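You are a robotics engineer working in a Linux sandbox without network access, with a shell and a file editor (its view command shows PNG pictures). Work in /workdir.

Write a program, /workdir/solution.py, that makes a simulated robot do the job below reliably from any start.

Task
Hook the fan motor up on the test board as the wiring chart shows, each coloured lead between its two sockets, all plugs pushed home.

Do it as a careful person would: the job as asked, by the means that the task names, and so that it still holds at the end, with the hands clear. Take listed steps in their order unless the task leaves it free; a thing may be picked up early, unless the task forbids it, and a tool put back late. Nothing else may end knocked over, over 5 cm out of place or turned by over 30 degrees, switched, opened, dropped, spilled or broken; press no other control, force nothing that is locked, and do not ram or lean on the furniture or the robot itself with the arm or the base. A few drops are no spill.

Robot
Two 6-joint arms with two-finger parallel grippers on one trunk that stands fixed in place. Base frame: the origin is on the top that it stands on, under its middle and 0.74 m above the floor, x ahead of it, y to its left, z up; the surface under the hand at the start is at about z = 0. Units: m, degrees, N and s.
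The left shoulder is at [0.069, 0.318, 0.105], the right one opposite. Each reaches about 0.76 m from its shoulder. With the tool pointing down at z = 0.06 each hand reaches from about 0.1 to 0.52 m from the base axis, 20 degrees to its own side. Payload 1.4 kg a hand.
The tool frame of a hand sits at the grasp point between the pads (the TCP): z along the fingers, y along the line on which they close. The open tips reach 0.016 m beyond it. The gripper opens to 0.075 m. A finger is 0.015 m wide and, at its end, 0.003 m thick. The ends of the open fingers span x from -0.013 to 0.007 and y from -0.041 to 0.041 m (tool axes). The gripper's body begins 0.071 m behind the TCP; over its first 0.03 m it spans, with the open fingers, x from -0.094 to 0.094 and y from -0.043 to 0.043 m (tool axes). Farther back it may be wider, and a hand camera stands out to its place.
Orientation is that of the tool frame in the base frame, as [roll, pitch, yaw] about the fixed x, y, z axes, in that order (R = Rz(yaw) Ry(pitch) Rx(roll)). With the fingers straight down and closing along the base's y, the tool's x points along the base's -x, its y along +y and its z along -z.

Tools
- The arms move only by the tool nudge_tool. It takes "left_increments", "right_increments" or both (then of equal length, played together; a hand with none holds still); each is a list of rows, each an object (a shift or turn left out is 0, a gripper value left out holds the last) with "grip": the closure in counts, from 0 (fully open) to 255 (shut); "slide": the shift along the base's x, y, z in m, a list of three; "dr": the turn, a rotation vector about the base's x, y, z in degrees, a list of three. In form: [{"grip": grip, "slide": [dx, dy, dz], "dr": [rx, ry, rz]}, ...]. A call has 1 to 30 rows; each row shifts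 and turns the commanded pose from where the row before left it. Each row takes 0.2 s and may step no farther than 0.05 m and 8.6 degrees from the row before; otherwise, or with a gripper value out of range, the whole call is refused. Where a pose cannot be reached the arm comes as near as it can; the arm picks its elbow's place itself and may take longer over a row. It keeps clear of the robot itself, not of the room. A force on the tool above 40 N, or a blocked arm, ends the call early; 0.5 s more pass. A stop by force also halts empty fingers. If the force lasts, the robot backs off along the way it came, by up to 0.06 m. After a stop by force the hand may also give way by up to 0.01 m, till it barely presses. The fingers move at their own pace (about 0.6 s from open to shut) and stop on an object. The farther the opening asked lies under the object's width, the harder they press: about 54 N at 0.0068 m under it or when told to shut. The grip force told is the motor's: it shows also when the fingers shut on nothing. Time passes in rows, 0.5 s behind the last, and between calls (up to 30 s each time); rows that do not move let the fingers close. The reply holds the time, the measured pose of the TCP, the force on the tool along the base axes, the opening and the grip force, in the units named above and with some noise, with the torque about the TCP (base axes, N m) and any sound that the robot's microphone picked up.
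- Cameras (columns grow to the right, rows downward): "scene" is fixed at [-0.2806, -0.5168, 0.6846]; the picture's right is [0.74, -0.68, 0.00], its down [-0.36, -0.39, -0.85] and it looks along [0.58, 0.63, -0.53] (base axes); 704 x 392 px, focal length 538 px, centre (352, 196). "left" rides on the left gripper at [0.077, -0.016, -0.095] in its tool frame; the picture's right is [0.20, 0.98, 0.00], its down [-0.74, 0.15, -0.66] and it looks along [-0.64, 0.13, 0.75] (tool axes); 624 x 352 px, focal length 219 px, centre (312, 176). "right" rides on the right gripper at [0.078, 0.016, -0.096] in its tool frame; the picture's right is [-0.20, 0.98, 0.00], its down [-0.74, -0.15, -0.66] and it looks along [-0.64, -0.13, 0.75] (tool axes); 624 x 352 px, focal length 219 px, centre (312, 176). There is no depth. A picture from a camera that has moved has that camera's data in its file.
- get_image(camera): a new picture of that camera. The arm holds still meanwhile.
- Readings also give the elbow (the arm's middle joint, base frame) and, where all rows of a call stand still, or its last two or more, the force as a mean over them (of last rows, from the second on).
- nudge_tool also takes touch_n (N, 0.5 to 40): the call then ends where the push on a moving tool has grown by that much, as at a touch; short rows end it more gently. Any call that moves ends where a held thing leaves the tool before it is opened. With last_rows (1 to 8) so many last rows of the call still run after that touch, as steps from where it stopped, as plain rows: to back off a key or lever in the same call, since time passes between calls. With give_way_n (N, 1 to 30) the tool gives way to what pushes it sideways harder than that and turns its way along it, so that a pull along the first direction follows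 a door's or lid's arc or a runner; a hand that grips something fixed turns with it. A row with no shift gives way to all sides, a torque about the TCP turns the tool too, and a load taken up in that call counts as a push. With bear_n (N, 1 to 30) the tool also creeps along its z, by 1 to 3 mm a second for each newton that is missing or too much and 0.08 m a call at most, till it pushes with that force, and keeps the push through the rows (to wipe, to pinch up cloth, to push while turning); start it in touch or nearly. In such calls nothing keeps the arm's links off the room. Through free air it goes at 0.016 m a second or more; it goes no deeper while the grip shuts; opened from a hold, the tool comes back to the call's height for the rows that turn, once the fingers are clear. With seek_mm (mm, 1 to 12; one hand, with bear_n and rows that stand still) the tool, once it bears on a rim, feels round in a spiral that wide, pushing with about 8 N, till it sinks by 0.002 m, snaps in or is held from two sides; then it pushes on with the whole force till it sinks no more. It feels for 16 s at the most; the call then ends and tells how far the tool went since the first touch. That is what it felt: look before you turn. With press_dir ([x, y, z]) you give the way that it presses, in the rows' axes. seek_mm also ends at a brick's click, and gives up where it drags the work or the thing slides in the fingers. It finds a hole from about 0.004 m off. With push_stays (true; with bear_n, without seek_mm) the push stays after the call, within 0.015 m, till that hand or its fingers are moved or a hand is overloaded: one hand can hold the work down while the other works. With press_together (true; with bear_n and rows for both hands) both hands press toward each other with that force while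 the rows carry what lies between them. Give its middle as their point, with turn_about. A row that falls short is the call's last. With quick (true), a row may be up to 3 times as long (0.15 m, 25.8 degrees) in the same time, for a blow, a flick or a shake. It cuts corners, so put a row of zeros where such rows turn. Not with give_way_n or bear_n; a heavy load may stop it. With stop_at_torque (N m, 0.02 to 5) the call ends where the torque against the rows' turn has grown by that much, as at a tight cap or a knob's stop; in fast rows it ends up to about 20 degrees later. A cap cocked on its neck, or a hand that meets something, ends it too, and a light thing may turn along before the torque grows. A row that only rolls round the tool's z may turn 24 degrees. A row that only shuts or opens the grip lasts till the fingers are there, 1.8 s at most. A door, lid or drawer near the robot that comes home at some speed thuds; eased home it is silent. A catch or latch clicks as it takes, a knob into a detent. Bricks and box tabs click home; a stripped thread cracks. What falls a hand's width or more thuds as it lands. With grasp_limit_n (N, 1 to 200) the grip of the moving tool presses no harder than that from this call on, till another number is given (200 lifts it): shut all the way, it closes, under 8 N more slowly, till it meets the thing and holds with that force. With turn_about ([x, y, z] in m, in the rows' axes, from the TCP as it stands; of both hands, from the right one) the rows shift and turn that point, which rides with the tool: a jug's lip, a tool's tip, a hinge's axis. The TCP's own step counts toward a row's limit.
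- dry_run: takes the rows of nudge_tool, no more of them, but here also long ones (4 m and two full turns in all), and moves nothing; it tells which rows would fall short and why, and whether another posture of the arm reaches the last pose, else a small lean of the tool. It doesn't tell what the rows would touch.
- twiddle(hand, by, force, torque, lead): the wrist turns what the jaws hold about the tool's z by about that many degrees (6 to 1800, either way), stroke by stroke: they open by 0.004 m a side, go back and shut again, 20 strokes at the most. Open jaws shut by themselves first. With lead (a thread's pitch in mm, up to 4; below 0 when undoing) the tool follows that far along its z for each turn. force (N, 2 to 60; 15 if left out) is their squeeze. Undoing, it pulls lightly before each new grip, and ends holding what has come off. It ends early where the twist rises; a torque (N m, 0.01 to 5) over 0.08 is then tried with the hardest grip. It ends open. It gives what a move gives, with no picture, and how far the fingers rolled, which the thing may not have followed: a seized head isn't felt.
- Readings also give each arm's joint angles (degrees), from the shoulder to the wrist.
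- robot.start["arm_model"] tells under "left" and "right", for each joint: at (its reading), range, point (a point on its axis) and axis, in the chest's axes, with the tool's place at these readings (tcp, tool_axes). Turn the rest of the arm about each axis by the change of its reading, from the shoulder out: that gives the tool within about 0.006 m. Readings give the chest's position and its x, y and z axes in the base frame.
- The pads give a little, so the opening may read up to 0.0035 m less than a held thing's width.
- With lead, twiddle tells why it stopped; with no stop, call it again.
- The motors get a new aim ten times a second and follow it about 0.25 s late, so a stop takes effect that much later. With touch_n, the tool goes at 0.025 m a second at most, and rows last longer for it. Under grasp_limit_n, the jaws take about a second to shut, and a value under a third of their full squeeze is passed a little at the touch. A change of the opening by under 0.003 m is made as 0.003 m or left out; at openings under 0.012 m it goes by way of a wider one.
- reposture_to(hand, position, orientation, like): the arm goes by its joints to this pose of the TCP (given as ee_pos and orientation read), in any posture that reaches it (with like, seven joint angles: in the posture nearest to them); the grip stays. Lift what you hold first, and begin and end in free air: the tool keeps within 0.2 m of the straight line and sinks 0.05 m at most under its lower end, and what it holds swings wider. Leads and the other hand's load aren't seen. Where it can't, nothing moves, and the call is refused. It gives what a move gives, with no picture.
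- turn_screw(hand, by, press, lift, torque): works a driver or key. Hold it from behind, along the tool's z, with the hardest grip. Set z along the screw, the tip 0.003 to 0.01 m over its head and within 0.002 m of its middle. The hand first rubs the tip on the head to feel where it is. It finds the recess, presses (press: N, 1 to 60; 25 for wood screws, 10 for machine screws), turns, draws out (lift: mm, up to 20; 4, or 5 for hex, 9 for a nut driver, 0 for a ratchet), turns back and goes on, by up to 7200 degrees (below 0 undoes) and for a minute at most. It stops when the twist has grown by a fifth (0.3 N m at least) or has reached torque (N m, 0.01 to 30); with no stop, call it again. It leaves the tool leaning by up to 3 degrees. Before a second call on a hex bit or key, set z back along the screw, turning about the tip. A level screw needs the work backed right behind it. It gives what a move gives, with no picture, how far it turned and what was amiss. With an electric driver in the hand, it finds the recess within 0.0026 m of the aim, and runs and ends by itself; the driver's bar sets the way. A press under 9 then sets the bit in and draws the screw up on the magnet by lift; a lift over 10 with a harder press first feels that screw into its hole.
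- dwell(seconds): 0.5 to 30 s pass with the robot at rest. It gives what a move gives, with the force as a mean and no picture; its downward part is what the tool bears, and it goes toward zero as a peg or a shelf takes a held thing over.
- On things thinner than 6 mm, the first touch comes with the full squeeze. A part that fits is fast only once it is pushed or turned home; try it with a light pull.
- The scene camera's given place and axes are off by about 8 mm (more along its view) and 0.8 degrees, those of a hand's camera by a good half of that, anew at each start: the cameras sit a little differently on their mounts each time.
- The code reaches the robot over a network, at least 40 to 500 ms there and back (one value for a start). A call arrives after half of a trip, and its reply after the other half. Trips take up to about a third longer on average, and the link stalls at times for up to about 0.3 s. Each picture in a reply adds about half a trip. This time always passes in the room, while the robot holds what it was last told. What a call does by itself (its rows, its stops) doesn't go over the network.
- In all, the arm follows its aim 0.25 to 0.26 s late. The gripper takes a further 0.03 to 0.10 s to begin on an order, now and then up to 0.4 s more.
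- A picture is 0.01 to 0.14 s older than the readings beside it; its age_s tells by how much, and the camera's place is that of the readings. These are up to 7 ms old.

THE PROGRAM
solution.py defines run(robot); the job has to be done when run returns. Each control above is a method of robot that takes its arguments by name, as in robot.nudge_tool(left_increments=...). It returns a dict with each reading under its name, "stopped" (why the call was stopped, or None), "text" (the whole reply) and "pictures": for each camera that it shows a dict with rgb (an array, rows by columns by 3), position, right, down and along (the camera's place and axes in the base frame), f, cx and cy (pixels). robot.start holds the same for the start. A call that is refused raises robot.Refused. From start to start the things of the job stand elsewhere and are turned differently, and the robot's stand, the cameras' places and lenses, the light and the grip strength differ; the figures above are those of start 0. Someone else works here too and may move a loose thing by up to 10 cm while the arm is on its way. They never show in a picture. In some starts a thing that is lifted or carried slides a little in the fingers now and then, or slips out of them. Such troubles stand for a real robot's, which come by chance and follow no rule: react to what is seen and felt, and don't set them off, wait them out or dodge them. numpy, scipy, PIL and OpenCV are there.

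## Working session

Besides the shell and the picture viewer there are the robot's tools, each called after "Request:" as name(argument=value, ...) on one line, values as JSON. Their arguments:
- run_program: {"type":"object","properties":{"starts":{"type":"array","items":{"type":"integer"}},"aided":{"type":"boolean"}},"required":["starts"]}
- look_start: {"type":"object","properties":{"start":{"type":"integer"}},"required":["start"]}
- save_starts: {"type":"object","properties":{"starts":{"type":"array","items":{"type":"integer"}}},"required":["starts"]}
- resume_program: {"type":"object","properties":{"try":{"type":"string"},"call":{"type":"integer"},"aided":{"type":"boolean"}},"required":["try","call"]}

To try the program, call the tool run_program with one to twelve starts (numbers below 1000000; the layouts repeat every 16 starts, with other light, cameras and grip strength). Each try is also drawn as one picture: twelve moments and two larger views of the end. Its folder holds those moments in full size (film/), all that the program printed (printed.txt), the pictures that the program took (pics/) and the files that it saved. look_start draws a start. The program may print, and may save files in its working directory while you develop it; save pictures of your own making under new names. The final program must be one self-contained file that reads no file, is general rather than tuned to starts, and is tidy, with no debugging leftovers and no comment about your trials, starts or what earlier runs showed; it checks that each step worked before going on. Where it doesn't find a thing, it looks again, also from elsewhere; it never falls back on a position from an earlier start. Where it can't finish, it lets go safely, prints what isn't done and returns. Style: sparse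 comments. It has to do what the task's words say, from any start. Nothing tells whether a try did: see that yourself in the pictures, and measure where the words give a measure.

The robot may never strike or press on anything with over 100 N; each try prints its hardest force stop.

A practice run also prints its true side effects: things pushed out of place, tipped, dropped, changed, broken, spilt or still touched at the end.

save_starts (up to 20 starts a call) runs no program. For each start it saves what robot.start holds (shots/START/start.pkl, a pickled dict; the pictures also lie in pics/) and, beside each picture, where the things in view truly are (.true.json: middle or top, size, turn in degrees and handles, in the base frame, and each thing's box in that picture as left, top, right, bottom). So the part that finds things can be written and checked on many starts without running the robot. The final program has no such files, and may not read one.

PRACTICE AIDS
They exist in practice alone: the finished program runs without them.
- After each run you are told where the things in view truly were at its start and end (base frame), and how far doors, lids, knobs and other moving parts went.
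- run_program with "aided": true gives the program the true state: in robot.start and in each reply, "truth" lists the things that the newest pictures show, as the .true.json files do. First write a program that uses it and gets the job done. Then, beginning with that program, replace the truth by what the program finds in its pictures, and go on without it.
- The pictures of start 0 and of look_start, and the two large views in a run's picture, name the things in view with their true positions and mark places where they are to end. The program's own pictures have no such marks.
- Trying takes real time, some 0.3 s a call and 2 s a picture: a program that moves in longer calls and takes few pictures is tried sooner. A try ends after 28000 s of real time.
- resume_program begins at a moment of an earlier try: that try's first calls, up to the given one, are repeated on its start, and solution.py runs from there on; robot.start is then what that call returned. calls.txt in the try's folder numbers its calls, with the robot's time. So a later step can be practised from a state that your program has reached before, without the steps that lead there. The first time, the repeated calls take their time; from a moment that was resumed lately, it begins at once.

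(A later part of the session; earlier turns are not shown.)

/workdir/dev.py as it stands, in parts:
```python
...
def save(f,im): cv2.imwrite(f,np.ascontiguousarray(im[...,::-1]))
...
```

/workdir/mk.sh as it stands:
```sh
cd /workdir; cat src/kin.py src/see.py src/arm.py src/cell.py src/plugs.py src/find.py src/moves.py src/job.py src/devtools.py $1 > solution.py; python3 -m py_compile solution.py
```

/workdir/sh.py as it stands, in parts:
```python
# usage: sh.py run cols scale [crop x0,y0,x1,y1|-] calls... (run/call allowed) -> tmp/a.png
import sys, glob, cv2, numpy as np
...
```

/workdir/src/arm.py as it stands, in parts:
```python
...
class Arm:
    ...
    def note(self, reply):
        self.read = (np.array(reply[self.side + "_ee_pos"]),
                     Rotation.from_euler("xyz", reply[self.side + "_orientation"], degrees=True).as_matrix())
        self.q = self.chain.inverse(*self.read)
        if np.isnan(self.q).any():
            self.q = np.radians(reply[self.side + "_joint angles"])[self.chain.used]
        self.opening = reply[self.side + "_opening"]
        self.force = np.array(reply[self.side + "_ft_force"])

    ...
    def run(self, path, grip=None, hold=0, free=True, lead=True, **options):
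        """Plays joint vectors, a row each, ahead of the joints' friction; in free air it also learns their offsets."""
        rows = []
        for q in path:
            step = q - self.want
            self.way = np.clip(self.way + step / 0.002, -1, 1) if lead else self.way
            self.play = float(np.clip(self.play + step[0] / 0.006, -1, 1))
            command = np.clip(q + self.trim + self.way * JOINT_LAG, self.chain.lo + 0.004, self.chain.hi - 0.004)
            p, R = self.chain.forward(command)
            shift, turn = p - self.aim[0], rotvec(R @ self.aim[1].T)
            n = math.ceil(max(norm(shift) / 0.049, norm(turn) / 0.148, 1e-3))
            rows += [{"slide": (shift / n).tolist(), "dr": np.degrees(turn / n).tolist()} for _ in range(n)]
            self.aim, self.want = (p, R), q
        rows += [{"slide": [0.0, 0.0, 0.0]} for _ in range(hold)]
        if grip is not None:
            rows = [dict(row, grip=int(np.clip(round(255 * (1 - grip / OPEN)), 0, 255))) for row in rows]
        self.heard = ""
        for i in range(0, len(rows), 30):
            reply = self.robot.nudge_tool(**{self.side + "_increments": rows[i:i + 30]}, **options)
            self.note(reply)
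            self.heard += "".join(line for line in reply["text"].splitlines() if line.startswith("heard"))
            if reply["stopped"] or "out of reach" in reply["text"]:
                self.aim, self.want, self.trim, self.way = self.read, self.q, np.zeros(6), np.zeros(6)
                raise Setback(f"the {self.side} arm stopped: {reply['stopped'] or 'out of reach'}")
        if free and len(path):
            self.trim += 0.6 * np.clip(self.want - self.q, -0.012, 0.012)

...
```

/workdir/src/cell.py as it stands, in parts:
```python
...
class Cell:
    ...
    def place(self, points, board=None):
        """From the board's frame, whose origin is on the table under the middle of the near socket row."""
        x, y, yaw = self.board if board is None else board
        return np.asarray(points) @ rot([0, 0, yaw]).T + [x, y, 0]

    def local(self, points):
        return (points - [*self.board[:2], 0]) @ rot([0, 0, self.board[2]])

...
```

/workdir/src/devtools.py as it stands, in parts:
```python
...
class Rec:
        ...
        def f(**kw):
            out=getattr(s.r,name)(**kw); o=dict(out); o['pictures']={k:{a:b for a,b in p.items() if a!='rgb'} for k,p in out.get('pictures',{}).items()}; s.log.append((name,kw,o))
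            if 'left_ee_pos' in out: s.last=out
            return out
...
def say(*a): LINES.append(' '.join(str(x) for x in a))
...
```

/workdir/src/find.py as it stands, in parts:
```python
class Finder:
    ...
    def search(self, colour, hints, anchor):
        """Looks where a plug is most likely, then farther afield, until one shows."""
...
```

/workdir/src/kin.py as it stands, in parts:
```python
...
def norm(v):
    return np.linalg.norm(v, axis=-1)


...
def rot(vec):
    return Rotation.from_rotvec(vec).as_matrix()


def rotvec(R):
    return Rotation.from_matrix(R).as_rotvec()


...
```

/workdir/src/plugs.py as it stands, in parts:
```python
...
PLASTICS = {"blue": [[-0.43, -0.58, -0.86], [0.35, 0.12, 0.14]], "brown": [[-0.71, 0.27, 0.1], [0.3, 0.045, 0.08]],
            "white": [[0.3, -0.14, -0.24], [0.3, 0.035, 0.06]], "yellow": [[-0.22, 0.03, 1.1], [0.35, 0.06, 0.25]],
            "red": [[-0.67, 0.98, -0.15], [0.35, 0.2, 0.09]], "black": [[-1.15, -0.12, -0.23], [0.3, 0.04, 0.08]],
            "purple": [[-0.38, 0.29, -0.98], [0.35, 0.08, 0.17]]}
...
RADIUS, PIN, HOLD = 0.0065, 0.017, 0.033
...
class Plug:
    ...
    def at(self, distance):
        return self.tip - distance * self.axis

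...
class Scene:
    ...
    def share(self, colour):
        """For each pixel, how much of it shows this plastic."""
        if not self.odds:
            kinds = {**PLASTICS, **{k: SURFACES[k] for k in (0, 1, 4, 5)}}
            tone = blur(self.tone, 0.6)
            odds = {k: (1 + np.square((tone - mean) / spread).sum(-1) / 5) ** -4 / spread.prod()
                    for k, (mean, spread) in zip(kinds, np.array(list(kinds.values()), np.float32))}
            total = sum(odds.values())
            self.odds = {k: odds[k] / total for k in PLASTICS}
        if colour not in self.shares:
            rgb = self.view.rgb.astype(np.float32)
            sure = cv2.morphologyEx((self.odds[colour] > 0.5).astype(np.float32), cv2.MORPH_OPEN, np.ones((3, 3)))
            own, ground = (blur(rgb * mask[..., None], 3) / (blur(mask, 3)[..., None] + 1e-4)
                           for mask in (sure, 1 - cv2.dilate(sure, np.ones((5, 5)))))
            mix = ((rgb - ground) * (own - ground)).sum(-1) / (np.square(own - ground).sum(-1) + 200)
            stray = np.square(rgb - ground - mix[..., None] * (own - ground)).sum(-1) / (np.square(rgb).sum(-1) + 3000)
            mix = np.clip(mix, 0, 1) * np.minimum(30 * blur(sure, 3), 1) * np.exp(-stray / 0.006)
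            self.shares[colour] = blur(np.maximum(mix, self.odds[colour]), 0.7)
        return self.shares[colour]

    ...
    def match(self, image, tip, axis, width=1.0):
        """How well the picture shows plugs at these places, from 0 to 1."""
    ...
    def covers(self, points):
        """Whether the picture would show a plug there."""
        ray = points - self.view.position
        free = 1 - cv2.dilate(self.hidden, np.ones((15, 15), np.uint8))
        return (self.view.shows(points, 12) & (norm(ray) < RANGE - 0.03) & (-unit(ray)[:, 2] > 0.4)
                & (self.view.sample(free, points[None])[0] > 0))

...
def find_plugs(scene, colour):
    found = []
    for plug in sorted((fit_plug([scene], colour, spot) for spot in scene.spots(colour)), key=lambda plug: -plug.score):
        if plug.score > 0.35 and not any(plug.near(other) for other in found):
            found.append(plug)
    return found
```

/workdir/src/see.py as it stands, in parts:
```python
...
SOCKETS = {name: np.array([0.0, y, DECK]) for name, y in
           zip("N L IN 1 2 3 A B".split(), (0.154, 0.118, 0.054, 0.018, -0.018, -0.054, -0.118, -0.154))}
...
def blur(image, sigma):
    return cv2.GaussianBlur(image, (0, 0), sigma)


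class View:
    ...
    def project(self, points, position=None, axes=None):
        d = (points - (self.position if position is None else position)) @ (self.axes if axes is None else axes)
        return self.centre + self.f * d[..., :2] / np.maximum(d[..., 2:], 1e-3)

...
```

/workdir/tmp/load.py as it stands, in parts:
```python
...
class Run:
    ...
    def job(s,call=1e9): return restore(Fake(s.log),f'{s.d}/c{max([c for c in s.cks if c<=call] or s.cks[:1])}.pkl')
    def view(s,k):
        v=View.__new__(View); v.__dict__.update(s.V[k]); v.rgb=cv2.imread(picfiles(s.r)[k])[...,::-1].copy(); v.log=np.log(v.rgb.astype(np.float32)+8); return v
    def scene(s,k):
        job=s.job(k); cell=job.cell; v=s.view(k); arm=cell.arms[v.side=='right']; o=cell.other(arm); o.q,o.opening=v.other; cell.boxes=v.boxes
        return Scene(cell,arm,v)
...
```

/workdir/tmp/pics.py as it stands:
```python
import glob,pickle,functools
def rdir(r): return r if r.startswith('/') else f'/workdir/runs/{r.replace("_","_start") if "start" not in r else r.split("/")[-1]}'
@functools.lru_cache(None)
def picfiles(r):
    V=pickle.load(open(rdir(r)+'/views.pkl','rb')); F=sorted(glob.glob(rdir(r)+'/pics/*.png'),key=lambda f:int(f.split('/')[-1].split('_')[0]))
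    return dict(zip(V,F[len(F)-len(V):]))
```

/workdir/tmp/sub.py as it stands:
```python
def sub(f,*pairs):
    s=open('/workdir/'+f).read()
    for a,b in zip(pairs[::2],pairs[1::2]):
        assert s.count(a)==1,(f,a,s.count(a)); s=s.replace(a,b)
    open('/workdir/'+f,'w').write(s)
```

```bash
cd /workdir && f(){ awk -v a=$2 -v b=$3 '/^#/{n=substr($1,2)+0} n>=a&&n<=b' runs/023_start$1/say.txt | grep -v -e ' look ' -e travel | sed -e 's/connect\///; s/body\///' | cut -c1-200; echo; }; f 4 137 153; f 0 125 143; f 8 100 132;  f 1 329 343
```

```text
#137 270.9 r let_go n3 p[121 -59 115] e[ 1.   1.2 -0.2] r[ 0.1 -0.1  0.2] F[-4.5 -2.6 -4.1] op 0.0257 
===== red ['3', 'HI'] cpu 13
   plan [-95 232   7] yaw -114 pitch 7 s0.66 -> left cost 4.16 phi -63 open 0.035 to None
   plan [-127  240    7] yaw -106 pitch 8 s0.63 -> left cost 4.15 phi -63 open 0.035 to None
#138 276.9 r fetch/park n26 p[-260 -461  201] e[1.1 0.6 1.3] r[ 0.3  0.1 -0.4] F[ 1.1 -2.4  2.6] op 0.0257 
   known red ['[-127  237    6] yaw -114 pitch -1 s0.87', '[-96 229   6] yaw -120 pitch -0 s0.86']
   plan [-127  237    6] yaw -114 pitch -1 s0.87 -> right cost 2.28 phi 93 open 0.035 to 3
#141 287.8 l fetch/park n17 p[-11 464 202] e[1.5 2.4 1.6] r[ 0.6 -0.4 -0. ] F[-3.4 -1.5 -2.4] op 0.0745 
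   known red ['[-126  243    7] yaw -114 pitch 1 s0.84', '[-94 235   7] yaw -120 pitch 1 s0.80']
   plan [-126  243    7] yaw -114 pitch 1 s0.84 -> left cost 4.15 phi -63 open 0.035 to None
#146 307.2 r fetch/park n37 p[-260 -461  202] e[1.1 0.6 2.3] r[ 0.3 -0.3  0.5] F[ 1.9 -1.1  1.3] op 0.0745 
   known red ['[-126  237    7] yaw -114 pitch -1 s0.87', '[-95 229   6] yaw -119 pitch -1 s0.86']
   plan [-126  237    7] yaw -114 pitch -1 s0.87 -> right cost 2.28 phi 93 open 0.035 to 3
#150 320.7 l fetch/park n17 p[-10 461 199] e[ 2.6 -1.  -1.1] r[ 0.1  0.1 -0.2] F[-1.1 -1.2 -2.9] op 0.0745 
   known red ['[-127  243    7] yaw -114 pitch 2 s0.85', '[-95 234   7] yaw -120 pitch 2 s0.81']
   plan [-127  243    7] yaw -114 pitch 2 s0.85 -> left cost 4.16 phi -63 open 0.035 to None
SETBACK fetch the red plug does not lie still
PRINT the red plug does not lie still
===== red ['3', 'HI'] cpu 16
   plan [-127  243    7] yaw -114 pitch 2 s0.85 -> left cost 4.16 phi -63 open 0.035 to None
   plan [-95 234   7] yaw -120 pitch 2 s0.81 -> left cost 4.17 phi 63 open 0.035 to None

#125 229.9 l let_go n3 p[-28 -55 115] e[ 0.1 -2.5  0.4] r[-0.5 -0.5 -0.3] F[ 2.6  0.9 -2.7] op 0.0257 
===== red ['HI'] cpu 10
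   known red ['[-17 189  23] yaw 142 pitch 0 s0.48']
   known red ['[-26 199  19] yaw 152 pitch -0 s0.68']
   plan [-26 199  19] yaw 152 pitch -0 s0.68 -> left cost 3.60 phi 93 open 0.021 to HI
   known red ['[-28 196  20] yaw 131 pitch -2 s0.66']
   plan [-28 196  20] yaw 131 pitch -2 s0.66 -> left cost 4.04 phi -69 open 0.027 to HI
   known red ['[-43 198   1] yaw 96 pitch 0 s0.49']
   plan [-43 198   1] yaw 96 pitch 0 s0.49 -> left cost 7.70 phi -99 open 0.035 to None
   known red ['[-28 195  17] yaw 128 pitch -3 s0.62']
   plan [-28 195  17] yaw 128 pitch -3 s0.62 -> left cost 3.71 phi -69 open 0.021 to HI
   known red ['[-37 201   1] yaw 108 pitch 0 s0.47']
   plan [-37 201   1] yaw 108 pitch 0 s0.47 -> left cost 6.32 phi -99 open 0.035 to None
SETBACK fetch the red plug does not lie still
PRINT the red plug does not lie still
===== red ['HI'] cpu 14

   known black ['[-17  89  42] yaw 176 pitch 0 s0.53', '[70 53 45] yaw -91 pitch -1 s0.51', '[15 88 42] yaw 6 pitch -0 s0.51', '[112 -50  53] yaw -88 pitch -1 s0.44']
   known black ['[103 148  18] yaw 3 pitch -0 s0.44', '[ 0 62 53] yaw -95 pitch 0 s0.37', '[112  31  53] yaw 96 pitch 1 s0.36', '[112 -50  53] yaw -88 pitch -1 s0.44']
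   known black ['[103 148  18] yaw 3 pitch -0 s0.44', '[ 0 62 53] yaw -95 pitch 0 s0.37', '[112  31  53] yaw 96 pitch 1 s0.36', '[112 -50  53] yaw -88 pitch -1 s0.44']
   known black ['[12 43 53] yaw -7 pitch 1 s0.57', '[ -5 -85  44] yaw 8 pitch -1 s0.49', '[ 10 -62  53] yaw 170 pitch -1 s0.41', '[  9 -29  53] yaw 164 pitch -0 s0.37']
   plan [12 43 53] yaw -7 pitch 1 s0.57 -> right cost 0.79 phi 57 open 0.035 to RUN
   known black ['[13 50 53] yaw -6 pitch 1 s0.52', '[ 90 -80  53] yaw 114 pitch 1 s0.48', '[10 19 53] yaw -174 pitch 1 s0.41', '[115  37  53] yaw 96 pitch -0 s0.38']
SETBACK fetch the black plug is not where it was
PRINT the black plug is not where it was
===== black ['RUN'] cpu 13
   known black ['[11 52 52] yaw -172 pitch 0 s0.51', '[-15  84  46] yaw 172 pitch -0 s0.40']
   known black ['[-4 87 46] yaw 9 pitch -0 s0.51', '[ 5 49 53] yaw -8 pitch -0 s0.47', '[-4 28 52] yaw -95 pitch -0 s0.39', '[  7 -50  53] yaw -173 pitch 1 s0.39']
   known black ['[ 10 148  52] yaw -1 pitch -0 s0.50', '[ 8 50 53] yaw 167 pitch -1 s0.42', '[ 7 91 41] yaw 2 pitch 1 s0.42', '[ 10 113  53] yaw 177 pitch 0 s0.42']
   known black ['[ -72 -206    7] yaw 144 pitch -0 s0.39', '[ -44 -221    7] yaw 140 pitch -0 s0.37', '[ 10 148  52] yaw -1 pitch -0 s0.50', '[ 8 50 53] yaw 167 pitch -1 s0.42']
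   known black ['[ 91 -80  53] yaw 104 pitch 0 s0.52', '[   8 -147   53] yaw -156 pitch 0 s0.40', '[101 -90  53] yaw -30 pitch -0 s0.36', '[ 10 148  52] yaw -1 pitch -0 s0.50']
   known black ['[ 91 -77  52] yaw 106 pitch -0 s0.82', '[ 22 -81  49] yaw 4 pitch 1 s0.45', '[106 -63  53] yaw -3 pitch 0 s0.41', '[118 -87  53] yaw -95 pitch -1 s0.39']
   plan [ 91 -77  52] yaw 106 pitch -0 s0.82 -> right cost 0.54 phi 57 open 0.035 to RUN
   known black ['[ 36 -59  35] yaw -89 pitch 0 s0.49', '[36 18 36] yaw -90 pitch -0 s0.46', '[ 34 -34  30] yaw -90 pitch 0 s0.45', '[36  2 35] yaw 89 pitch -1 s0.45']
SETBACK fetch the black plug is not where it was
PRINT the black plug is not where it was
===== black ['RUN'] cpu 19
   known black ['[ 90 -78  52] yaw 106 pitch -0 s0.76', '[ 18 -78  34] yaw 6 pitch -1 s0.52', '[  4 -81  41] yaw 179 pitch -0 s0.50', '[116 -87  53] yaw -95 pitch -1 s0.36']
   plan [ 90 -78  52] yaw 106 pitch -0 s0.76 -> right cost 0.51 phi 57 open 0.035 to RUN
   known black ['[ 15 -20  53] yaw 180 pitch 0 s0.43', '[28 43 13] yaw 88 pitch -0 s0.40', '[ 33 -64  30] yaw -97 pitch -0 s0.39', '[128   9  53] yaw 177 pitch -1 s0.38']
SETBACK fetch the black plug is not where it was
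PRINT the black plug is not where it was
===== black ['RUN'] cpu 21

#329 658.0 l let_go n3 p[ 97  24 117] e[ 1.4 -4.6 -0.7] r[-0.1  0.1 -0.1] F[ 3.  -0.2 -0.5] op 0.0257 
===== white ['1'] cpu 29
   known white []
   known white ['[255 211   3] yaw 27 pitch -1 s0.68']
   plan [255 211   3] yaw 27 pitch -1 s0.68 -> left cost 4.06 phi -51 open 0.027 to 1
   known white ['[248 206  15] yaw 27 pitch -7 s0.63']
SETBACK fetch the white plug is not where it was
PRINT the white plug is not where it was
===== white ['1'] cpu 30
   known white ['[253 213   3] yaw 24 pitch -0 s0.74', '[ 29 166  53] yaw -8 pitch 10 s0.52']
   plan [253 213   3] yaw 24 pitch -0 s0.74 -> left cost 3.42 phi -57 open 0.021 to 1
   known white ['[248 206  14] yaw 27 pitch -6 s0.62', '[ 29 166  53] yaw -8 pitch 10 s0.52']
SETBACK fetch the white plug is not where it was
PRINT the white plug is not where it was
===== white ['1'] cpu 32
```

```bash
cd /workdir && cat > tmp/q5.py <<'E'
exec(open('/workdir/tmp/load.py').read())
for d in sorted(glob.glob(f'/workdir/runs/{sys.argv[1]}*')):
    r=Run(d); cell=r.job().cell; base=r.cks[0] if len(r.log)<r.cks[-1] else 0
    for e in r.E:
        if e['kind']!='seated': continue
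        s=cell.place(SOCKETS[e['name']]); tr=[]
        for k,(n,kw,o) in enumerate(r.log):
            if k+base<e['call']: continue
            for t in o.get('truth',[]):
                if t['name']==e['colour']+' banana plug' and norm(np.array(t['centre'][:2])-s[:2])<0.022:
                    z=(round(t['centre'][2]*1000),t['tilt'])
                    if not tr or tr[-1][1]!=z: tr.append((k+base,z))
        if any(z[0]!=57 for k,z in tr) or not e['snap']: print(d[-2:],e['call'],e['name'],e['snap'],tr)
E
OMP_NUM_THREADS=1 python3 tmp/q5.py 023
```

```text
t0 465 2 False [(465, (58, 1)), (467, (58, 0)), (477, (59, 1))]
t1 235 COM False [(235, (58, 109)), (236, (59, 111)), (237, (53, 90)), (310, (56, 102)), (312, (57, 106)), (316, (57, 105)), (318, (57, 106)), (324, (57, 105)), (326, (53, 90)), (489, (54, 94)), (490, (57, 106)), (491, (53, 92)), (493, (53, 90))]
t1 404 MID False [(404, (53, 93)), (406, (53, 90))]
t1 477 2 False [(477, (59, 2)), (479, (59, 1))]
t1 512 L False [(512, (52, 90)), (514, (55, 79)), (515, (53, 90))]
11 470 LOW True [(470, (58, 2)), (472, (58, 1)), (486, (58, 0)), (596, (58, 1)), (600, (58, 0))]
11 502 1 True [(502, (58, 2)), (503, (57, 2)), (504, (57, 1)), (539, (57, 0))]
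t3 218 3 True [(218, (59, 1)), (220, (60, 1)), (254, (60, 0))]
t4 277 COM True [(277, (58, 1)), (278, (59, 1))]
t4 364 1 False [(364, (58, 1)), (366, (59, 1))]
t4 434 LOW False [(434, (69, 18)), (436, (68, 22)), (437, (68, 23)), (457, (68, 20)), (495, (68, 21)), (497, (68, 24)), (498, (68, 22))]
t4 661 IN True [(661, (58, 1)), (662, (59, 1))]
t8 214 HI True [(214, (58, 2)), (216, (58, 1)), (401, (58, 0)), (495, (58, 1)), (581, (58, 0))]
t8 492 MID False [(492, (65, 5)), (495, (65, 3)), (537, (65, 2))]
```

```bash
cd /workdir && f(){ awk -v a=$2 -v b=$3 '/^#/{n=substr($1,2)+0} n>=a&&n<=b' runs/023_start$1/say.txt | grep -v -e ' look ' -e known -e plan | sed -e 's/connect\///; s/body\///' | cut -c1-170; echo; }; f 1 350 376;  f 1 470 486; grep -h -o "\['.*" runs/023_start*/say.txt | grep -v "^\['\[" | grep -v "^\['[A-Z0-9]*'[],]" | sed 's/[0-9.-]\+/N/g' | cut -c1-160 | sort | uniq -c | sort -rn | head -20
```

```text
#350 694.8 l fetch/travel n1 p[280 255 158] e[ -0.6  -1.6 -12. ] r[-0.7  1.1 -0.1] F[-2.5  0.1 -3.1] op 0.075 
#351 699.3 l fetch/travel n17 p[237 208  65] e[-3.2  0.5  2. ] r[0.4 0.8 0.1] F[8.  4.3 2.7] op 0.075 
SETBACK fetch the white plug is not where it was
PRINT the white plug is not where it was
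===== white ['1'] cpu 33
#353 701.3 l fetch/search/travel n2 p[237 207 115] e[-3.8 -0.6 -1.4] r[0.3 0.  0.1] F[5.9 1.5 2.6] op 0.075 
#354 704.0 l fetch/search/travel n7 p[231 231  94] e[-1.4 -2.4 -4.1] r[-0.4  1.3 -0.2] F[6.3 2.2 2.7] op 0.075 
#356 705.9 l fetch/travel n3 p[225 230 170] e[-7.4 -3.   0.1] r[ 0.1 -0.3 -0.1] F[-8.4 -3.1 -3.8] op 0.075 
#357 708.6 l fetch/travel n10 p[244 204  71] e[ 1.2  0.5 -0.2] r[-0.4  0.2  0.1] F[0.9 0.3 1.6] op 0.075 
SETBACK fetch the white plug is not where it was
PRINT the white plug is not where it was
===== yellow ['2', 'MID'] cpu 34
#359 713.6 l fetch/park n18 p[-229  368  207] e[-8.8  8.1  7.1] r[-0.6 -0.1  0.1] F[0.5 4.4 5.2] op 0.075 
#360 717.3 r fetch/travel n15 p[ 142 -293   66] e[-0.7 -2.1 -1.2] r[-0.1 -0.1  0.2] F[ 0.6 -0.2  2.8] op 0.075 
#362 720.0 r fetch/take n6 p[ 140 -291   34] e[-0.8 -1.1  0.3] r[-0.   0.2 -0.1] F[-1.6 -0.5  1.4] op 0.035 
#363 721.2 r fetch/take n3 p[ 142 -290   16] e[ 1.1 -0.4  0.5] r[ 0.1 -0.1 -0.1] F[ 0.2 -0.4  2.6] op 0.035 
#364 722.9 r fetch/take n0 p[ 141 -290   16] e[ 0.8 -0.5  0.8] r[-0.  -0.  -0.1] F[ 0.2 -1.1  1.8] op 0.0119 
#365 728.8 r put_down/travel n18 p[ -68 -231   18] e[ 0.8  0.3 -1.7] r[-0.4 -0.4 -0.2] F[-0.6 -1.8  2.9] op 0.0119 
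#366 729.7 r put_down/let_go n1 p[ -68 -231   17] e[ 0.1 -0.1 -0.8] r[-0.  -0.  -0.1] F[ 0.9 -1.1  2. ] op 0.0119 
#367 731.0 r put_down/let_go n0 p[ -69 -232   17] e[-0.6 -0.6 -1.7] r[-0.3  0.4 -0.1] F[-0.9 -1.8  2. ] op 0.0259 
#368 732.3 r put_down/let_go n3 p[ -52 -244   63] e[ 0.6  1.2 -0.3] r[ 0.1  0.4 -0.1] F[-0.2  2.6 -4.4] op 0.0259 
===== yellow ['2', 'MID'] cpu 36
#369 734.1 r fetch/search/travel n4 p[ -52 -245  169] e[ 0.7 -0.3 -0.9] r[ 0.1  0.5 -0.1] F[-3.2 -1.6 -4.3] op 0.0259 
#370 736.2 r fetch/search/travel n7 p[ 110 -268  101] e[-0.9  0.9  2.5] r[ 0.5 -0.5  0.6] F[-4.5 -2.6 -1.6] op 0.0749 
#372 739.8 r fetch/park n11 p[  62 -474  201] e[0.2 1.8 0.5] r[ 0.2  0.2 -0.5] F[2.1 2.6 2.1] op 0.0749 
#374 748.9 l fetch/travel n37 p[ 138 -241   67] e[-15.1  -6.6  -0.1] r[-0.2 -1.2 -0.2] F[-2.4  4.8 -0.3] op 0.075 
#376 751.6 l fetch/take n6 p[ 145 -240   33] e[-9.3 -7.6 -0.3] r[-0.  -0.7  0. ] F[0.6 0.7 1.4] op 0.035 

#470 956.2 l enter/land n7 p[  2 -17  77] e[-0.9  0.5  1. ] r[-0.6  0.6 -0. ] F[ 1.1 -0.3  4.6] op 0.0118 tip[-0.8  0.3 -5.4] 
#471 957.3 l seat n2 p[  2 -17  70] e[-0.9 -1.8  7.3] r[-1.6  0.4  0. ] F[ 0.9 -1.3  9.1] op 0.0118 tip[ -0.7   0.2 -12.2] 
#472 958.4 l seat n2 p[  2 -17  68] e[-2.2 -5.4 19.3] r[-2.9  0.4  0.1] F[ 0.3  0.6 18.5] op 0.0118 tip[ -0.8   0.4 -14.4] 
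#473 959.5 l seat n2 p[  2 -17  67] e[-2.7 -7.6 23.4] r[-3.9  0.5  0.3] F[ 0.  -0.3 22.8] op 0.0118 tip[ -0.6   0.7 -15.6] 
#474 960.6 l seat n2 p[  1 -17  66] e[ -4.1 -10.4  27.4] r[-4.7  0.7  0.1] F[ 1.4  0.4 25. ] op 0.0118 tip[ -1.6   0.6 -16.7] 
#475 961.7 l seat n2 p[  0 -16  63] e[ -5.3 -11.7  29.7] r[-5.2  1.3  0.3] F[ 1.1  0.3 27.8] op 0.0118 tip[ -2.6   2.1 -19.5] 
#476 962.8 l seat n2 p[  0 -16  62] e[ -5.9 -14.5  33.9] r[-6.1  1.5  0.4] F[-0.7  0.2 28.9] op 0.0118 tip[ -2.9   2.1 -20.3] 
#477 963.9 l seat n2 p[  0 -15  62] e[ -5.7 -15.3  36.2] r[-6.6  1.5  0.6] F[ 0.5 -1.3 30.3] op 0.0118 tip[ -2.6   2.7 -20.6] 
   SEATED T [-1.5 -3.2 33.2] phi -3.2 side -0.7
#478 964.8 l let_go n1 p[  1 -17  67] e[ 1.2 -1.1  5.1] r[-1.2 -0.3  0.1] F[-1.9 -1.7  6.1] op 0.0118 tip[ -1.8  -0.  -15.5] 
#479 966.5 l let_go n0 p[  1 -18  67] e[ 0.9 -1.6  5.8] r[-1.4 -0.2  0.1] F[-0.7  0.   0.9] op 0.0259 
#480 967.8 l let_go n3 p[  4 -13 110] e[ 0.7  2.6 -1.6] r[-0.4  0.2 -0. ] F[ 3.9 -2.6 -0.1] op 0.0259 
===== brown ['L', 'IN'] cpu 42
#481 969.0 l fetch/travel n1 p[  3 -12 141] e[-0.2  2.9 -0.1] r[-0.   0.1 -0.1] F[ 0.1  0.5 -3.5] op 0.0259 
#482 974.3 l fetch/travel n20 p[ 62 269  60] e[ 0.5 17.  -6.5] r[ 0.7 -0.4 -0.1] F[-0.3 -0.2  1.6] op 0.0746 
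#484 976.9 l fetch/take n6 p[ 60 264  28] e[-0.6 11.4 -4.3] r[-0.1  0.1  0.3] F[-1.9 -1.3  2.7] op 0.0347 
#485 978.2 l fetch/take n3 p[ 62 263  17] e[ 1.5 10.4  2.7] r[0.  0.1 0. ] F[2.  3.4 6.5] op 0.0347 
#486 979.9 l fetch/take n0 p[ 62 262  17] e[ 0.9 10.   2.5] r[-0.2  0.2  0.1] F[0.5 1.8 5.8] op 0.0116 

    820 ['stops so far: N, the hardest at N N']
     46 ['heard: snap']
     14 ['heard: snap', 'stops so far: N, the hardest at N N']
      4 ['stops so far: N, the hardest at N N', 'stopped in row N (right hand): the force on the tool passed its limit at N N (the readings are from after the stop); th
      1 ['stopped in row N (left hand): the held thing left the tool; the commanded pose is now the measured one']
```

```bash
cd /workdir && cat > tmp/q6.py <<'E'
exec(open('/workdir/tmp/load.py').read())
import re
r=Run(sys.argv[1]); side=sys.argv[2]; st=r.log[0][2]
pose=lambda o:(np.array(o[side+'_ee_pos']),Rotation.from_euler('xyz',o[side+'_orientation'],degrees=True).as_matrix())
tags={int(l.split()[0][1:]):l.split()[3] for l in open(r.d+'/say.txt') if re.match(r'#\d+ [\d.]+ ',l)}
p,R=pose(st); mx=0; out=[]
for k,(n,kw,o) in enumerate(r.log):
    if n!='nudge_tool' or side+'_increments' not in kw: continue
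    for row in kw[side+'_increments']: p=p+row.get('slide',0); R=rot(np.radians(row.get('dr',[0,0,0])))@R
    a,A=pose(o)
    if o['stopped']: p,R=a,A; out.append('RESET')
    mx=max(mx,norm(a-p)); t=tags.get(k,'')
    if t.endswith('travel') and len(kw[side+'_increments'])>8: out.append(f"{k}:{np.round((a-p)*1e3).astype(int)}{np.round(np.degrees(rotvec(A@R.T))).astype(int)} m{mx*1e3:.0f}"); mx=0
print(' | '.join(out[:int(sys.argv[3])]).replace('  ',' ').replace('[ ','['))
E
OMP_NUM_THREADS=1 python3 tmp/q6.py 023_1 left 75
```

```text
38:[0 1 5][1 0 0] m6 | 44:[0 0 3][0 0 0] m7 | 47:[-1 -2 -3][0 1 -1] m4 | 53:[0 -1 4][0 0 0] m8 | 59:[1 2 5][0 0 0] m21 | 71:[0 -2 3][0 0 0] m63 | 74:[0 1 6][0 -1 0] m7 | 80:[0 0 5][1 0 -1] m6 | 86:[0 -1 5][0 -1 0] m27 | 104:[2 1 5][0 0 0] m45 | 122:[2 1 5][1 0 0] m34 | 125:[0 -1 4][1 0 0] m4 | 128:[1 -2 7][0 0 0] m8 | 130:[5 2 6][1 -2 0] m8 | 134:[1 -2 5][0 0 0] m6 | 147:[2 -3 5][-1 0 0] m30 | 153:[4 -1 9][0 -1 0] m16 | 159:[0 -2 5][0 0 0] m27 | 181:[0 -2 6][-3 -1 -1] m108 | 187:[4 -8 13][0 -3 -1] m24 | 193:[0 0 4][1 -3 -1] m37 | 211:[3 -1 6][1 -3 -1] m28 | 217:[12 0 28][1 -7 0] m31 | 223:[1 2 7][3 0 -1] m42 | 246:[-1 1 7][3 2 -1] m97 | 252:[1 -3 1][2 2 0] m5 | 258:[2 -2 4][0 3 0] m6 | 261:[0 1 10][4 0 0] m10 | 264:[2 1 4][2 -1 0] m5 | 266:[0 0 7][-3 -1 -1] m7 | 269:[4 -3 7][-3 -3 -1] m8 | 273:[0 -2 7][-3 -1 -1] m7 | 276:[6 2 8][-2 -2 -1] m10 | 278:[1 -2 4][0 -4 0] m4 | 280:[3 0 1][-3 -1 0] m3 | 282:[1 0 2][-3 1 -2] m3 | 289:[-2 -1 2][4 0 0] m4 | 294:[4 0 8][-4 -1 -1] m9 | 298:[2 -1 5][3 1 -1] m6 | 304:[3 1 4][1 -3 0] m15 | 310:[0 -1 8][2 -2 -1] m22 | 331:[1 2 5][4 -1 0] m37 | 333:[2 0 -2][2 2 -1] m3 | 336:[2 3 7][3 -3 0] m8 | 339:[1 0 3][2 2 -1] m7 | 342:[3 0 9][3 -3 0] m10 | 345:[1 4 3][3 1 1] m5 | 348:[1 -1 -3][1 3 0] m4 | 351:[1 3 1][2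 -2 0] m7 | 354:[1 -1 -4][1 -2 -1] m5 | 357:[1 1 7][2 -3 -1] m8 | 387:[1 0 3][1 -3 -1] m19 | 393:[1 1 2][-2 -2 0] m10 | 417:[1 -1 7][-3 2 -1] m60 | 430:[1 1 7][0 -3 -1] m17 | 436:[3 0 6][1 -3 -1] m30 | 442:[-1 1 1][1 -3 0] m17 | 460:[3 0 9][1 -4 -1] m20 | 466:[2 -1 8][1 -3 -1] m30 | 482:[4 5 6][4 -1 -2] m49 | 495:[0 -1 5][1 -3 -1] m18 | 501:[1 0 4][2 -1 -1] m7 | 517:[-1 2 6][3 2 -1] m69 | 521:[3 3 7][-2 -2 -1] m8 | 527:[0 3 5][2 -3 0] m12 | 533:[-1 3 3][2 -2 -1] m28
```

```bash
cd /workdir && cat > tmp/q7.py <<'E'
import re,sys
for spec in sys.argv[2:]:
    s,a,b=spec.split(':'); out=[]; n=0
    for l in open(f'/workdir/runs/{sys.argv[1]}_start{s}/say.txt'):
        m=re.match(r'#(\d+)',l)
        if m: n=int(m.group(1))
        if not int(a)<=n<=int(b): continue
        t=re.search(r'tip\[(.*?)\]',l)
        if 'GAUGE' in l or l.startswith('   T ') or 'wall' in l or 'SETB' in l: out.append('\n'*('wall' in l)+re.sub(' +',' ',l.strip()))
        elif ' look ' in l: out.append(f'look{n}')
        elif t and ('land' in l or 'wiggle' in l or 'seat' in l): out.append(l.split()[3].split('/')[-1][0]+'('+','.join(f'{float(x):.0f}' for x in t.group(1).split())+')')
    print(spec,' '.join(out),'\n')
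E
python3 tmp/q7.py 023 8:44:84 0:476:528 4:320:364 4:445:494 3:785:813 1:300:325
```

```text
8:44:84 look46 
wall [0.03 0.138 0. ] GAUGE T [ 4.4 0. 42.9] phi 12.3 look54 l(7,6,1) look56 T [ 4.7 0. 44.1] phi 12.3 socket corr [ 0.4 -0.9 -0. ] l(1,-0,0) w(1,-0,0) l(-4,5,-0) w(-4,4,0) l(2,-5,-0) w(3,-4,-0) l(-3,-1,-1) w(-3,-1,-0) l(4,3,-0) w(4,3,-0) l(-3,6,-0) w(-3,5,-0) l(2,-6,-0) w(2,-6,0) 
wall [-0.042 -0.136 -3.1416] GAUGE T [11.8 0. 41.7] phi 25.2 look78 l(3,9,-1) look80 T [11.3 0. 40.7] phi 25.2 socket corr [ 0.1 -0.4 -0. ] l(-1,1,-6) s(-2,1,-15) s(-3,1,-19) 

0:476:528 look479 
wall [ 0.03 -0.138 0. ] GAUGE T [13.7 0. 41.9] phi 19.2 look488 l(7,6,12) look490 T [17.5 0. 52.8] phi 19.2 socket corr [ 0.8 -0. -0. ] l(-1,-2,1) w(-1,-3,1) l(-2,5,1) w(-2,3,1) l(2,-2,1) w(2,-4,1) l(-3,-2,0) w(-2,-4,1) l(2,1,0) w(2,-0,0) l(-3,6,0) w(-3,5,0) l(4,-6,-0) w(6,-10,-1) 
wall [0.03 0.138 0. ] GAUGE T [ 2.5 0. 54.6] phi 1.1 
wall [-0.042 -0.036 -3.1416] GAUGE T [27.8 0. 46. ] phi 42.4 look518 l(3,12,-1) look520 T [27.2 0. 45.3] phi 42.4 socket corr [-0.1 0.3 0. ] l(1,-1,-0) w(1,-1,-6) s(-0,-1,-11) s(-1,-0,-13) s(-5,0,-19) s(-6,0,-20) s(-8,2,-28) 

4:320:364 GAUGE T [13. 0. 40.8] phi 24.4 look327 l(4,10,-2) look329 T [12. 0. 38.5] phi 24.4 socket corr [-0. -0.8 0. ] l(1,-2,-0) w(2,-2,-0) l(-4,2,-0) w(-3,2,-0) l(4,-1,-0) w(4,-1,-0) l(-0,-5,-0) w(-0,-4,-0) l(0,5,-0) w(1,5,-0) l(-7,3,-0) w(-6,2,-0) l(4,-2,-0) w(5,-2,-0) 
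wall [0.03 0.138 0. ] GAUGE T [12.4 0. 38.5] phi 24.4 look351 l(1,11,-1) look353 T [12.1 0. 37.8] phi 24.4 socket corr [ 0.3 -1.1 0. ] l(1,-1,0) w(1,-1,0) l(-4,1,0) w(-2,2,-3) s(-2,2,-9) s(-2,3,-11) s(-3,3,-12) s(-6,6,-21) s(-8,6,-23) s(-9,8,-26) s(-9,8,-27) 

4:445:494 GAUGE T [12.8 0. 39.4] phi 29.5 
wall [ 0.03 -0.138 0. ] GAUGE T [ 8.7 0. 41.3] phi 21.8 look458 l(-4,6,2) look460 T [ 9.4 0. 43.1] phi 21.8 socket corr [0. 0.5 0. ] l(-0,0,-0) w(-0,-0,-0) l(-4,-3,-0) w(-4,-2,0) l(3,3,0) w(4,2,0) l(4,-3,-0) w(5,-3,-0) l(-1,2,-0) w(-1,2,-0) l(-8,-4,-0) w(-8,-5,-0) l(6,5,-0) w(7,4,-0) 
wall [0.03 0.138 0. ] GAUGE T [ 8.7 0. 44.7] phi 12.3 look482 l(-6,2,-2) look484 T [ 8.5 0. 43.7] phi 12.3 socket corr [ 0.8 0.5 -0. ] l(-3,3,-0) w(-2,2,0) l(-2,-3,-0) w(-2,-4,-0) l(4,3,-1) w(4,3,-0) l(3,-2,-0) w(3,-2,-0) l(-1,0,-5) s(-0,-0,-6) 

3:785:813 look785 look789 
wall [ 0.012 -0.176 -1.5708] GAUGE T [ 2.5 0. 42.6] phi 14.9 look797 l(0,8,0) look799 T [ 2.6 0. 43. ] phi 14.9 socket corr [0.1 0. 0. ] l(-2,2,0) w(2,2,-0) l(-4,1,-1) w(-4,1,-1) l(4,-1,-1) w(4,0,-1) l(-0,-3,-1) w(-0,-3,-1) l(0,3,-1) w(0,4,-1) l(-7,0,-1) w(-7,1,-1) l(7,0,-6) s(7,0,-6) 

1:300:325 look303 
wall [0.03 0.158 0. ] GAUGE T [ 9. 0. 41.3] phi 21.8 look311 l(-4,4,3) look313 T [10.2 0. 44.2] phi 21.8 socket corr [ 0. -0.2 -0. ] l(1,-1,0) w(1,0,-0) l(-3,-1,-0) w(-3,-1,-0) l(3,2,-0) w(3,3,-0) l(2,-2,-0) w(2,-2,-0) l(-2,2,-0) w(-2,3,-0) l(-6,-4,-6) s(-6,-5,-6) 
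```

```bash
cd /workdir && cat > tmp/q8.py <<'E'
exec(open('/workdir/tmp/load.py').read())
ims=[]
for s in (0,1,3,4,8,11):
    r=Run(f'023_{s}')
    k=[k for k,v in r.V.items() if v['colour']=='black' and 'fetch' in v['who']][0]
    sc=r.scene(k); P=find_plugs(sc,'black'); print(s,k,[round(p.score,2) for p in P])
    u,v=sc.view.project(P[0].at(HOLD)).astype(int); sl=np.s_[max(v-45,0):max(v-45,0)+90,u-50:u+50]
    t=sc.tone
    row=[sc.view.rgb,np.repeat((sc.share('black')*255)[...,None],3,2),np.repeat((sc.odds['black']*255)[...,None],3,2),np.clip(t*[60,500,300]+[180,128,128],0,255)]
    ims.append(np.vstack([cv2.resize(x[sl].astype(np.uint8),None,fx=2.4,fy=2.4,interpolation=cv2.INTER_NEAREST) for x in row]))
save('tmp/a.png',np.hstack(ims))
E
OMP_NUM_THREADS=1 python3 tmp/q8.py
```

```text
0 42 [0.46, 0.46]
1 48 [0.46, 0.42]
3 46 [0.51, 0.46]
4 47 [0.54, 0.47]
8 42 [0.64, 0.57]
11 43 [0.61, 0.43]
```

View /workdir/tmp/a.png

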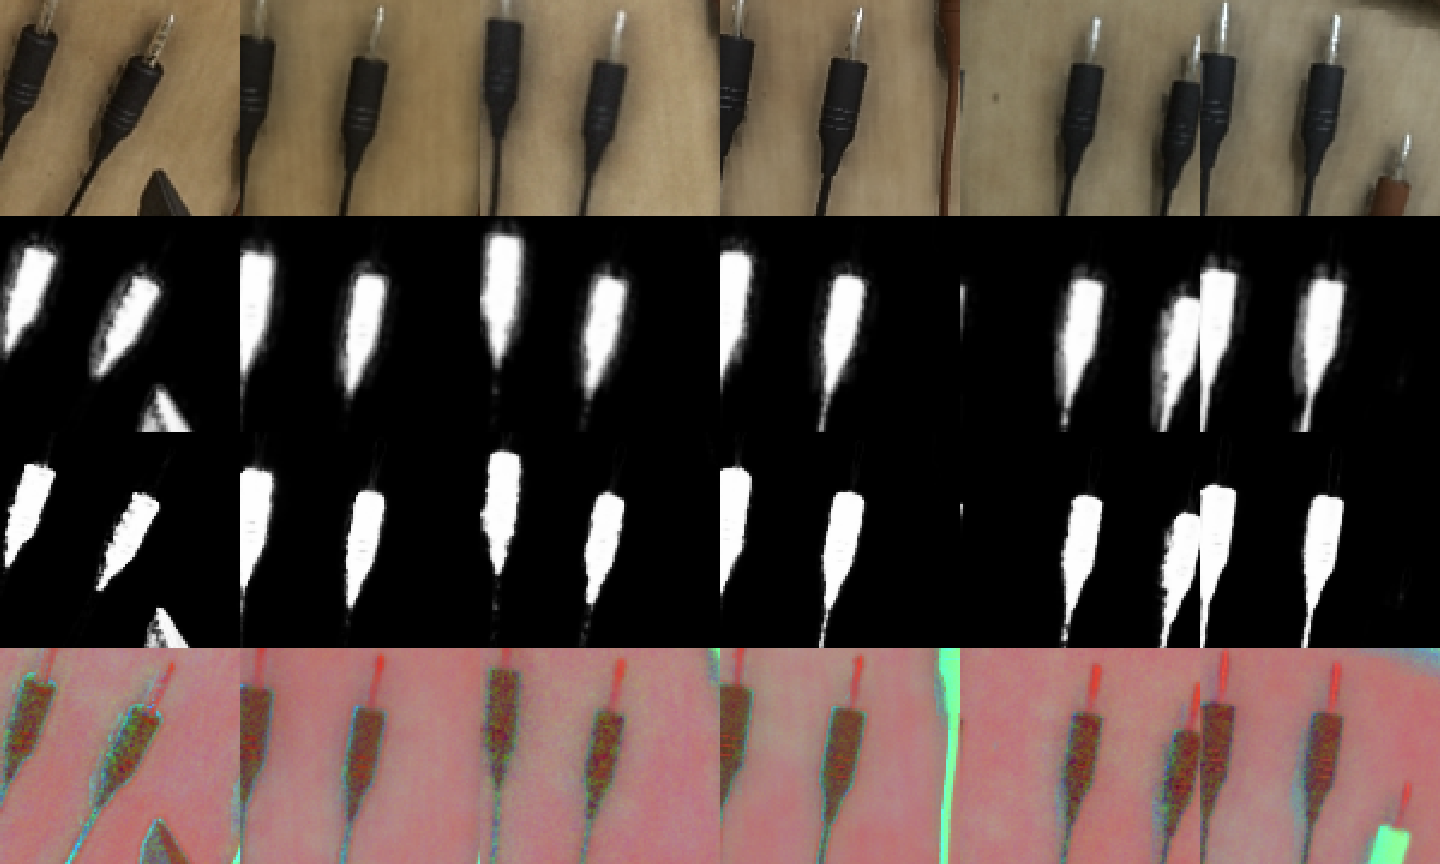

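```bash
cd /workdir && cat > tmp/q9.py <<'E'
exec(open('/workdir/tmp/load.py').read())
import collections,time
res=collections.defaultdict(list); fp=collections.defaultdict(list); t0=time.time(); n=0
for d in sorted(glob.glob(f'/workdir/runs/{sys.argv[1]}*')):
    r=Run(d); ks=[k for k,v in r.V.items() if ('fetch' in v['who'] or 'search' in v['who'])][::int(sys.argv[2])]
    for k in ks:
        sc=r.scene(k); cell=sc.cell; T=[t for t in r.log[k][2].get('truth',[]) if 'banana' in t['name']]; n+=1
        for c in PLASTICS:
            P=find_plugs(sc,c); used=set()
            for t in T:
                if not t['name'].startswith(c): continue
                x=np.array(t['centre']); m=[i for i,p in enumerate(P) if norm(p.at(.0275)-x)<.022]; used|=set(m)
                if t['tilt']>80 and x[2]<.01 and sc.covers(x+np.array([[0,0,0],[.025,0,0],[-.025,0,0],[0,.025,0],[0,-.025,0]])).all():
                    res[c,norm(x-sc.view.position)<.2].append(max([P[i].score for i in m],default=0))
            for i,p in enumerate(P):
                x,y,_=cell.local(p.at(HOLD))
                if i not in used: fp[c,bool(-.06<x<.27 and abs(y)<.2)].append((round(p.score,2),d[-2:],k))
print(n,'views',round(time.time()-t0),'s')
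for c in PLASTICS:
    print(f'{c:7s}',*[f"{'near' if nr else 'far'} n{len(res[c,nr])} {np.percentile(res[c,nr] or [0],[0,10,50]).round(2)}" for nr in (True,False)],'FP table',sorted(fp[c,False])[::-1][:2],'board',[f[0] for f in sorted(fp[c,True])[::-1][:3]])
E
OMP_NUM_THREADS=1 python3 tmp/q9.py 023 5
cp -r src old/src_v4
cat > tmp/e.py <<'E'
exec(open('/workdir/tmp/sub.py').read())
sub('src/plugs.py',"mix = np.clip(mix, 0, 1) * np.minimum(30 * blur(sure, 3), 1)","mix = np.clip(2 * mix - 0.5, 0, 1) * np.minimum(100 * blur(sure, 4), 1)",
"blur(rgb * mask[..., None], 3) / (blur(mask, 3)[..., None] + 1e-4)","blur(rgb * mask[..., None], 4) / (blur(mask, 4)[..., None] + 1e-4)")
E
python3 tmp/e.py; OMP_NUM_THREADS=1 python3 tmp/q9.py 023 5
```

```text
117 views 68 s
blue    near n5 [0.62 0.67 0.78] far n5 [0.69 0.7  0.72] FP table [] board [0.59, 0.49, 0.48]
brown   near n4 [0.61 0.62 0.65] far n22 [0.36 0.56 0.65] FP table [(0.35, 't0', 72)] board [0.43, 0.42, 0.4]
white   near n3 [0.86 0.87 0.87] far n8 [0.7  0.71 0.79] FP table [(0.36, 't0', 471)] board [0.69, 0.65, 0.65]
yellow  near n4 [0.83 0.85 0.91] far n9 [0.72 0.73 0.84] FP table [(0.47, 't8', 464), (0.45, 't8', 464)] board [0.6, 0.42, 0.4]
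red     near n6 [0.81 0.82 0.86] far n3 [0.85 0.85 0.86] FP table [(0.47, 't3', 329)] board [0.52, 0.51, 0.48]
black   near n0 [0. 0. 0.] far n0 [0. 0. 0.] FP table [(0.7, 't1', 72), (0.58, 't4', 59)] board [0.61, 0.6, 0.56]
purple  near n0 [0. 0. 0.] far n2 [0.78 0.78 0.8 ] FP table [(0.91, 't1', 244), (0.91, 't1', 244)] board [0.46, 0.45, 0.36]
117 views 73 s
blue    near n5 [0.67 0.7  0.81] far n5 [0.71 0.71 0.74] FP table [] board [0.6, 0.52, 0.51]
brown   near n4 [0.61 0.64 0.72] far n22 [0.37 0.61 0.75] FP table [(0.39, 't0', 72), (0.37, 't0', 72)] board [0.47, 0.42, 0.41]
white   near n3 [0.87 0.87 0.88] far n8 [0.71 0.72 0.8 ] FP table [(0.39, 't0', 471), (0.35, 't1', 410)] board [0.72, 0.68, 0.68]
yellow  near n4 [0.84 0.86 0.92] far n9 [0.74 0.77 0.88] FP table [(0.48, 't8', 464), (0.45, 't8', 464)] board [0.6, 0.45, 0.44]
red     near n6 [0.89 0.9  0.91] far n3 [0.89 0.89 0.9 ] FP table [(0.46, 't0', 149), (0.44, 't3', 329)] board [0.53, 0.53, 0.52]
black   near n0 [0. 0. 0.] far n0 [0. 0. 0.] FP table [(0.74, 't1', 72), (0.61, 't4', 59)] board [0.66, 0.66, 0.61]
purple  near n0 [0. 0. 0.] far n2 [0.83 0.83 0.85] FP table [(0.97, 't1', 244), (0.96, 't3', 258)] board [0.46, 0.46]
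```

```bash
cd /workdir && OMP_NUM_THREADS=1 python3 tmp/q8.py
```

```text
0 42 [0.5, 0.5]
1 48 [0.54, 0.47]
3 46 [0.62, 0.55]
4 47 [0.59, 0.51]
8 42 [0.73, 0.62]
11 43 [0.66, 0.47]
```

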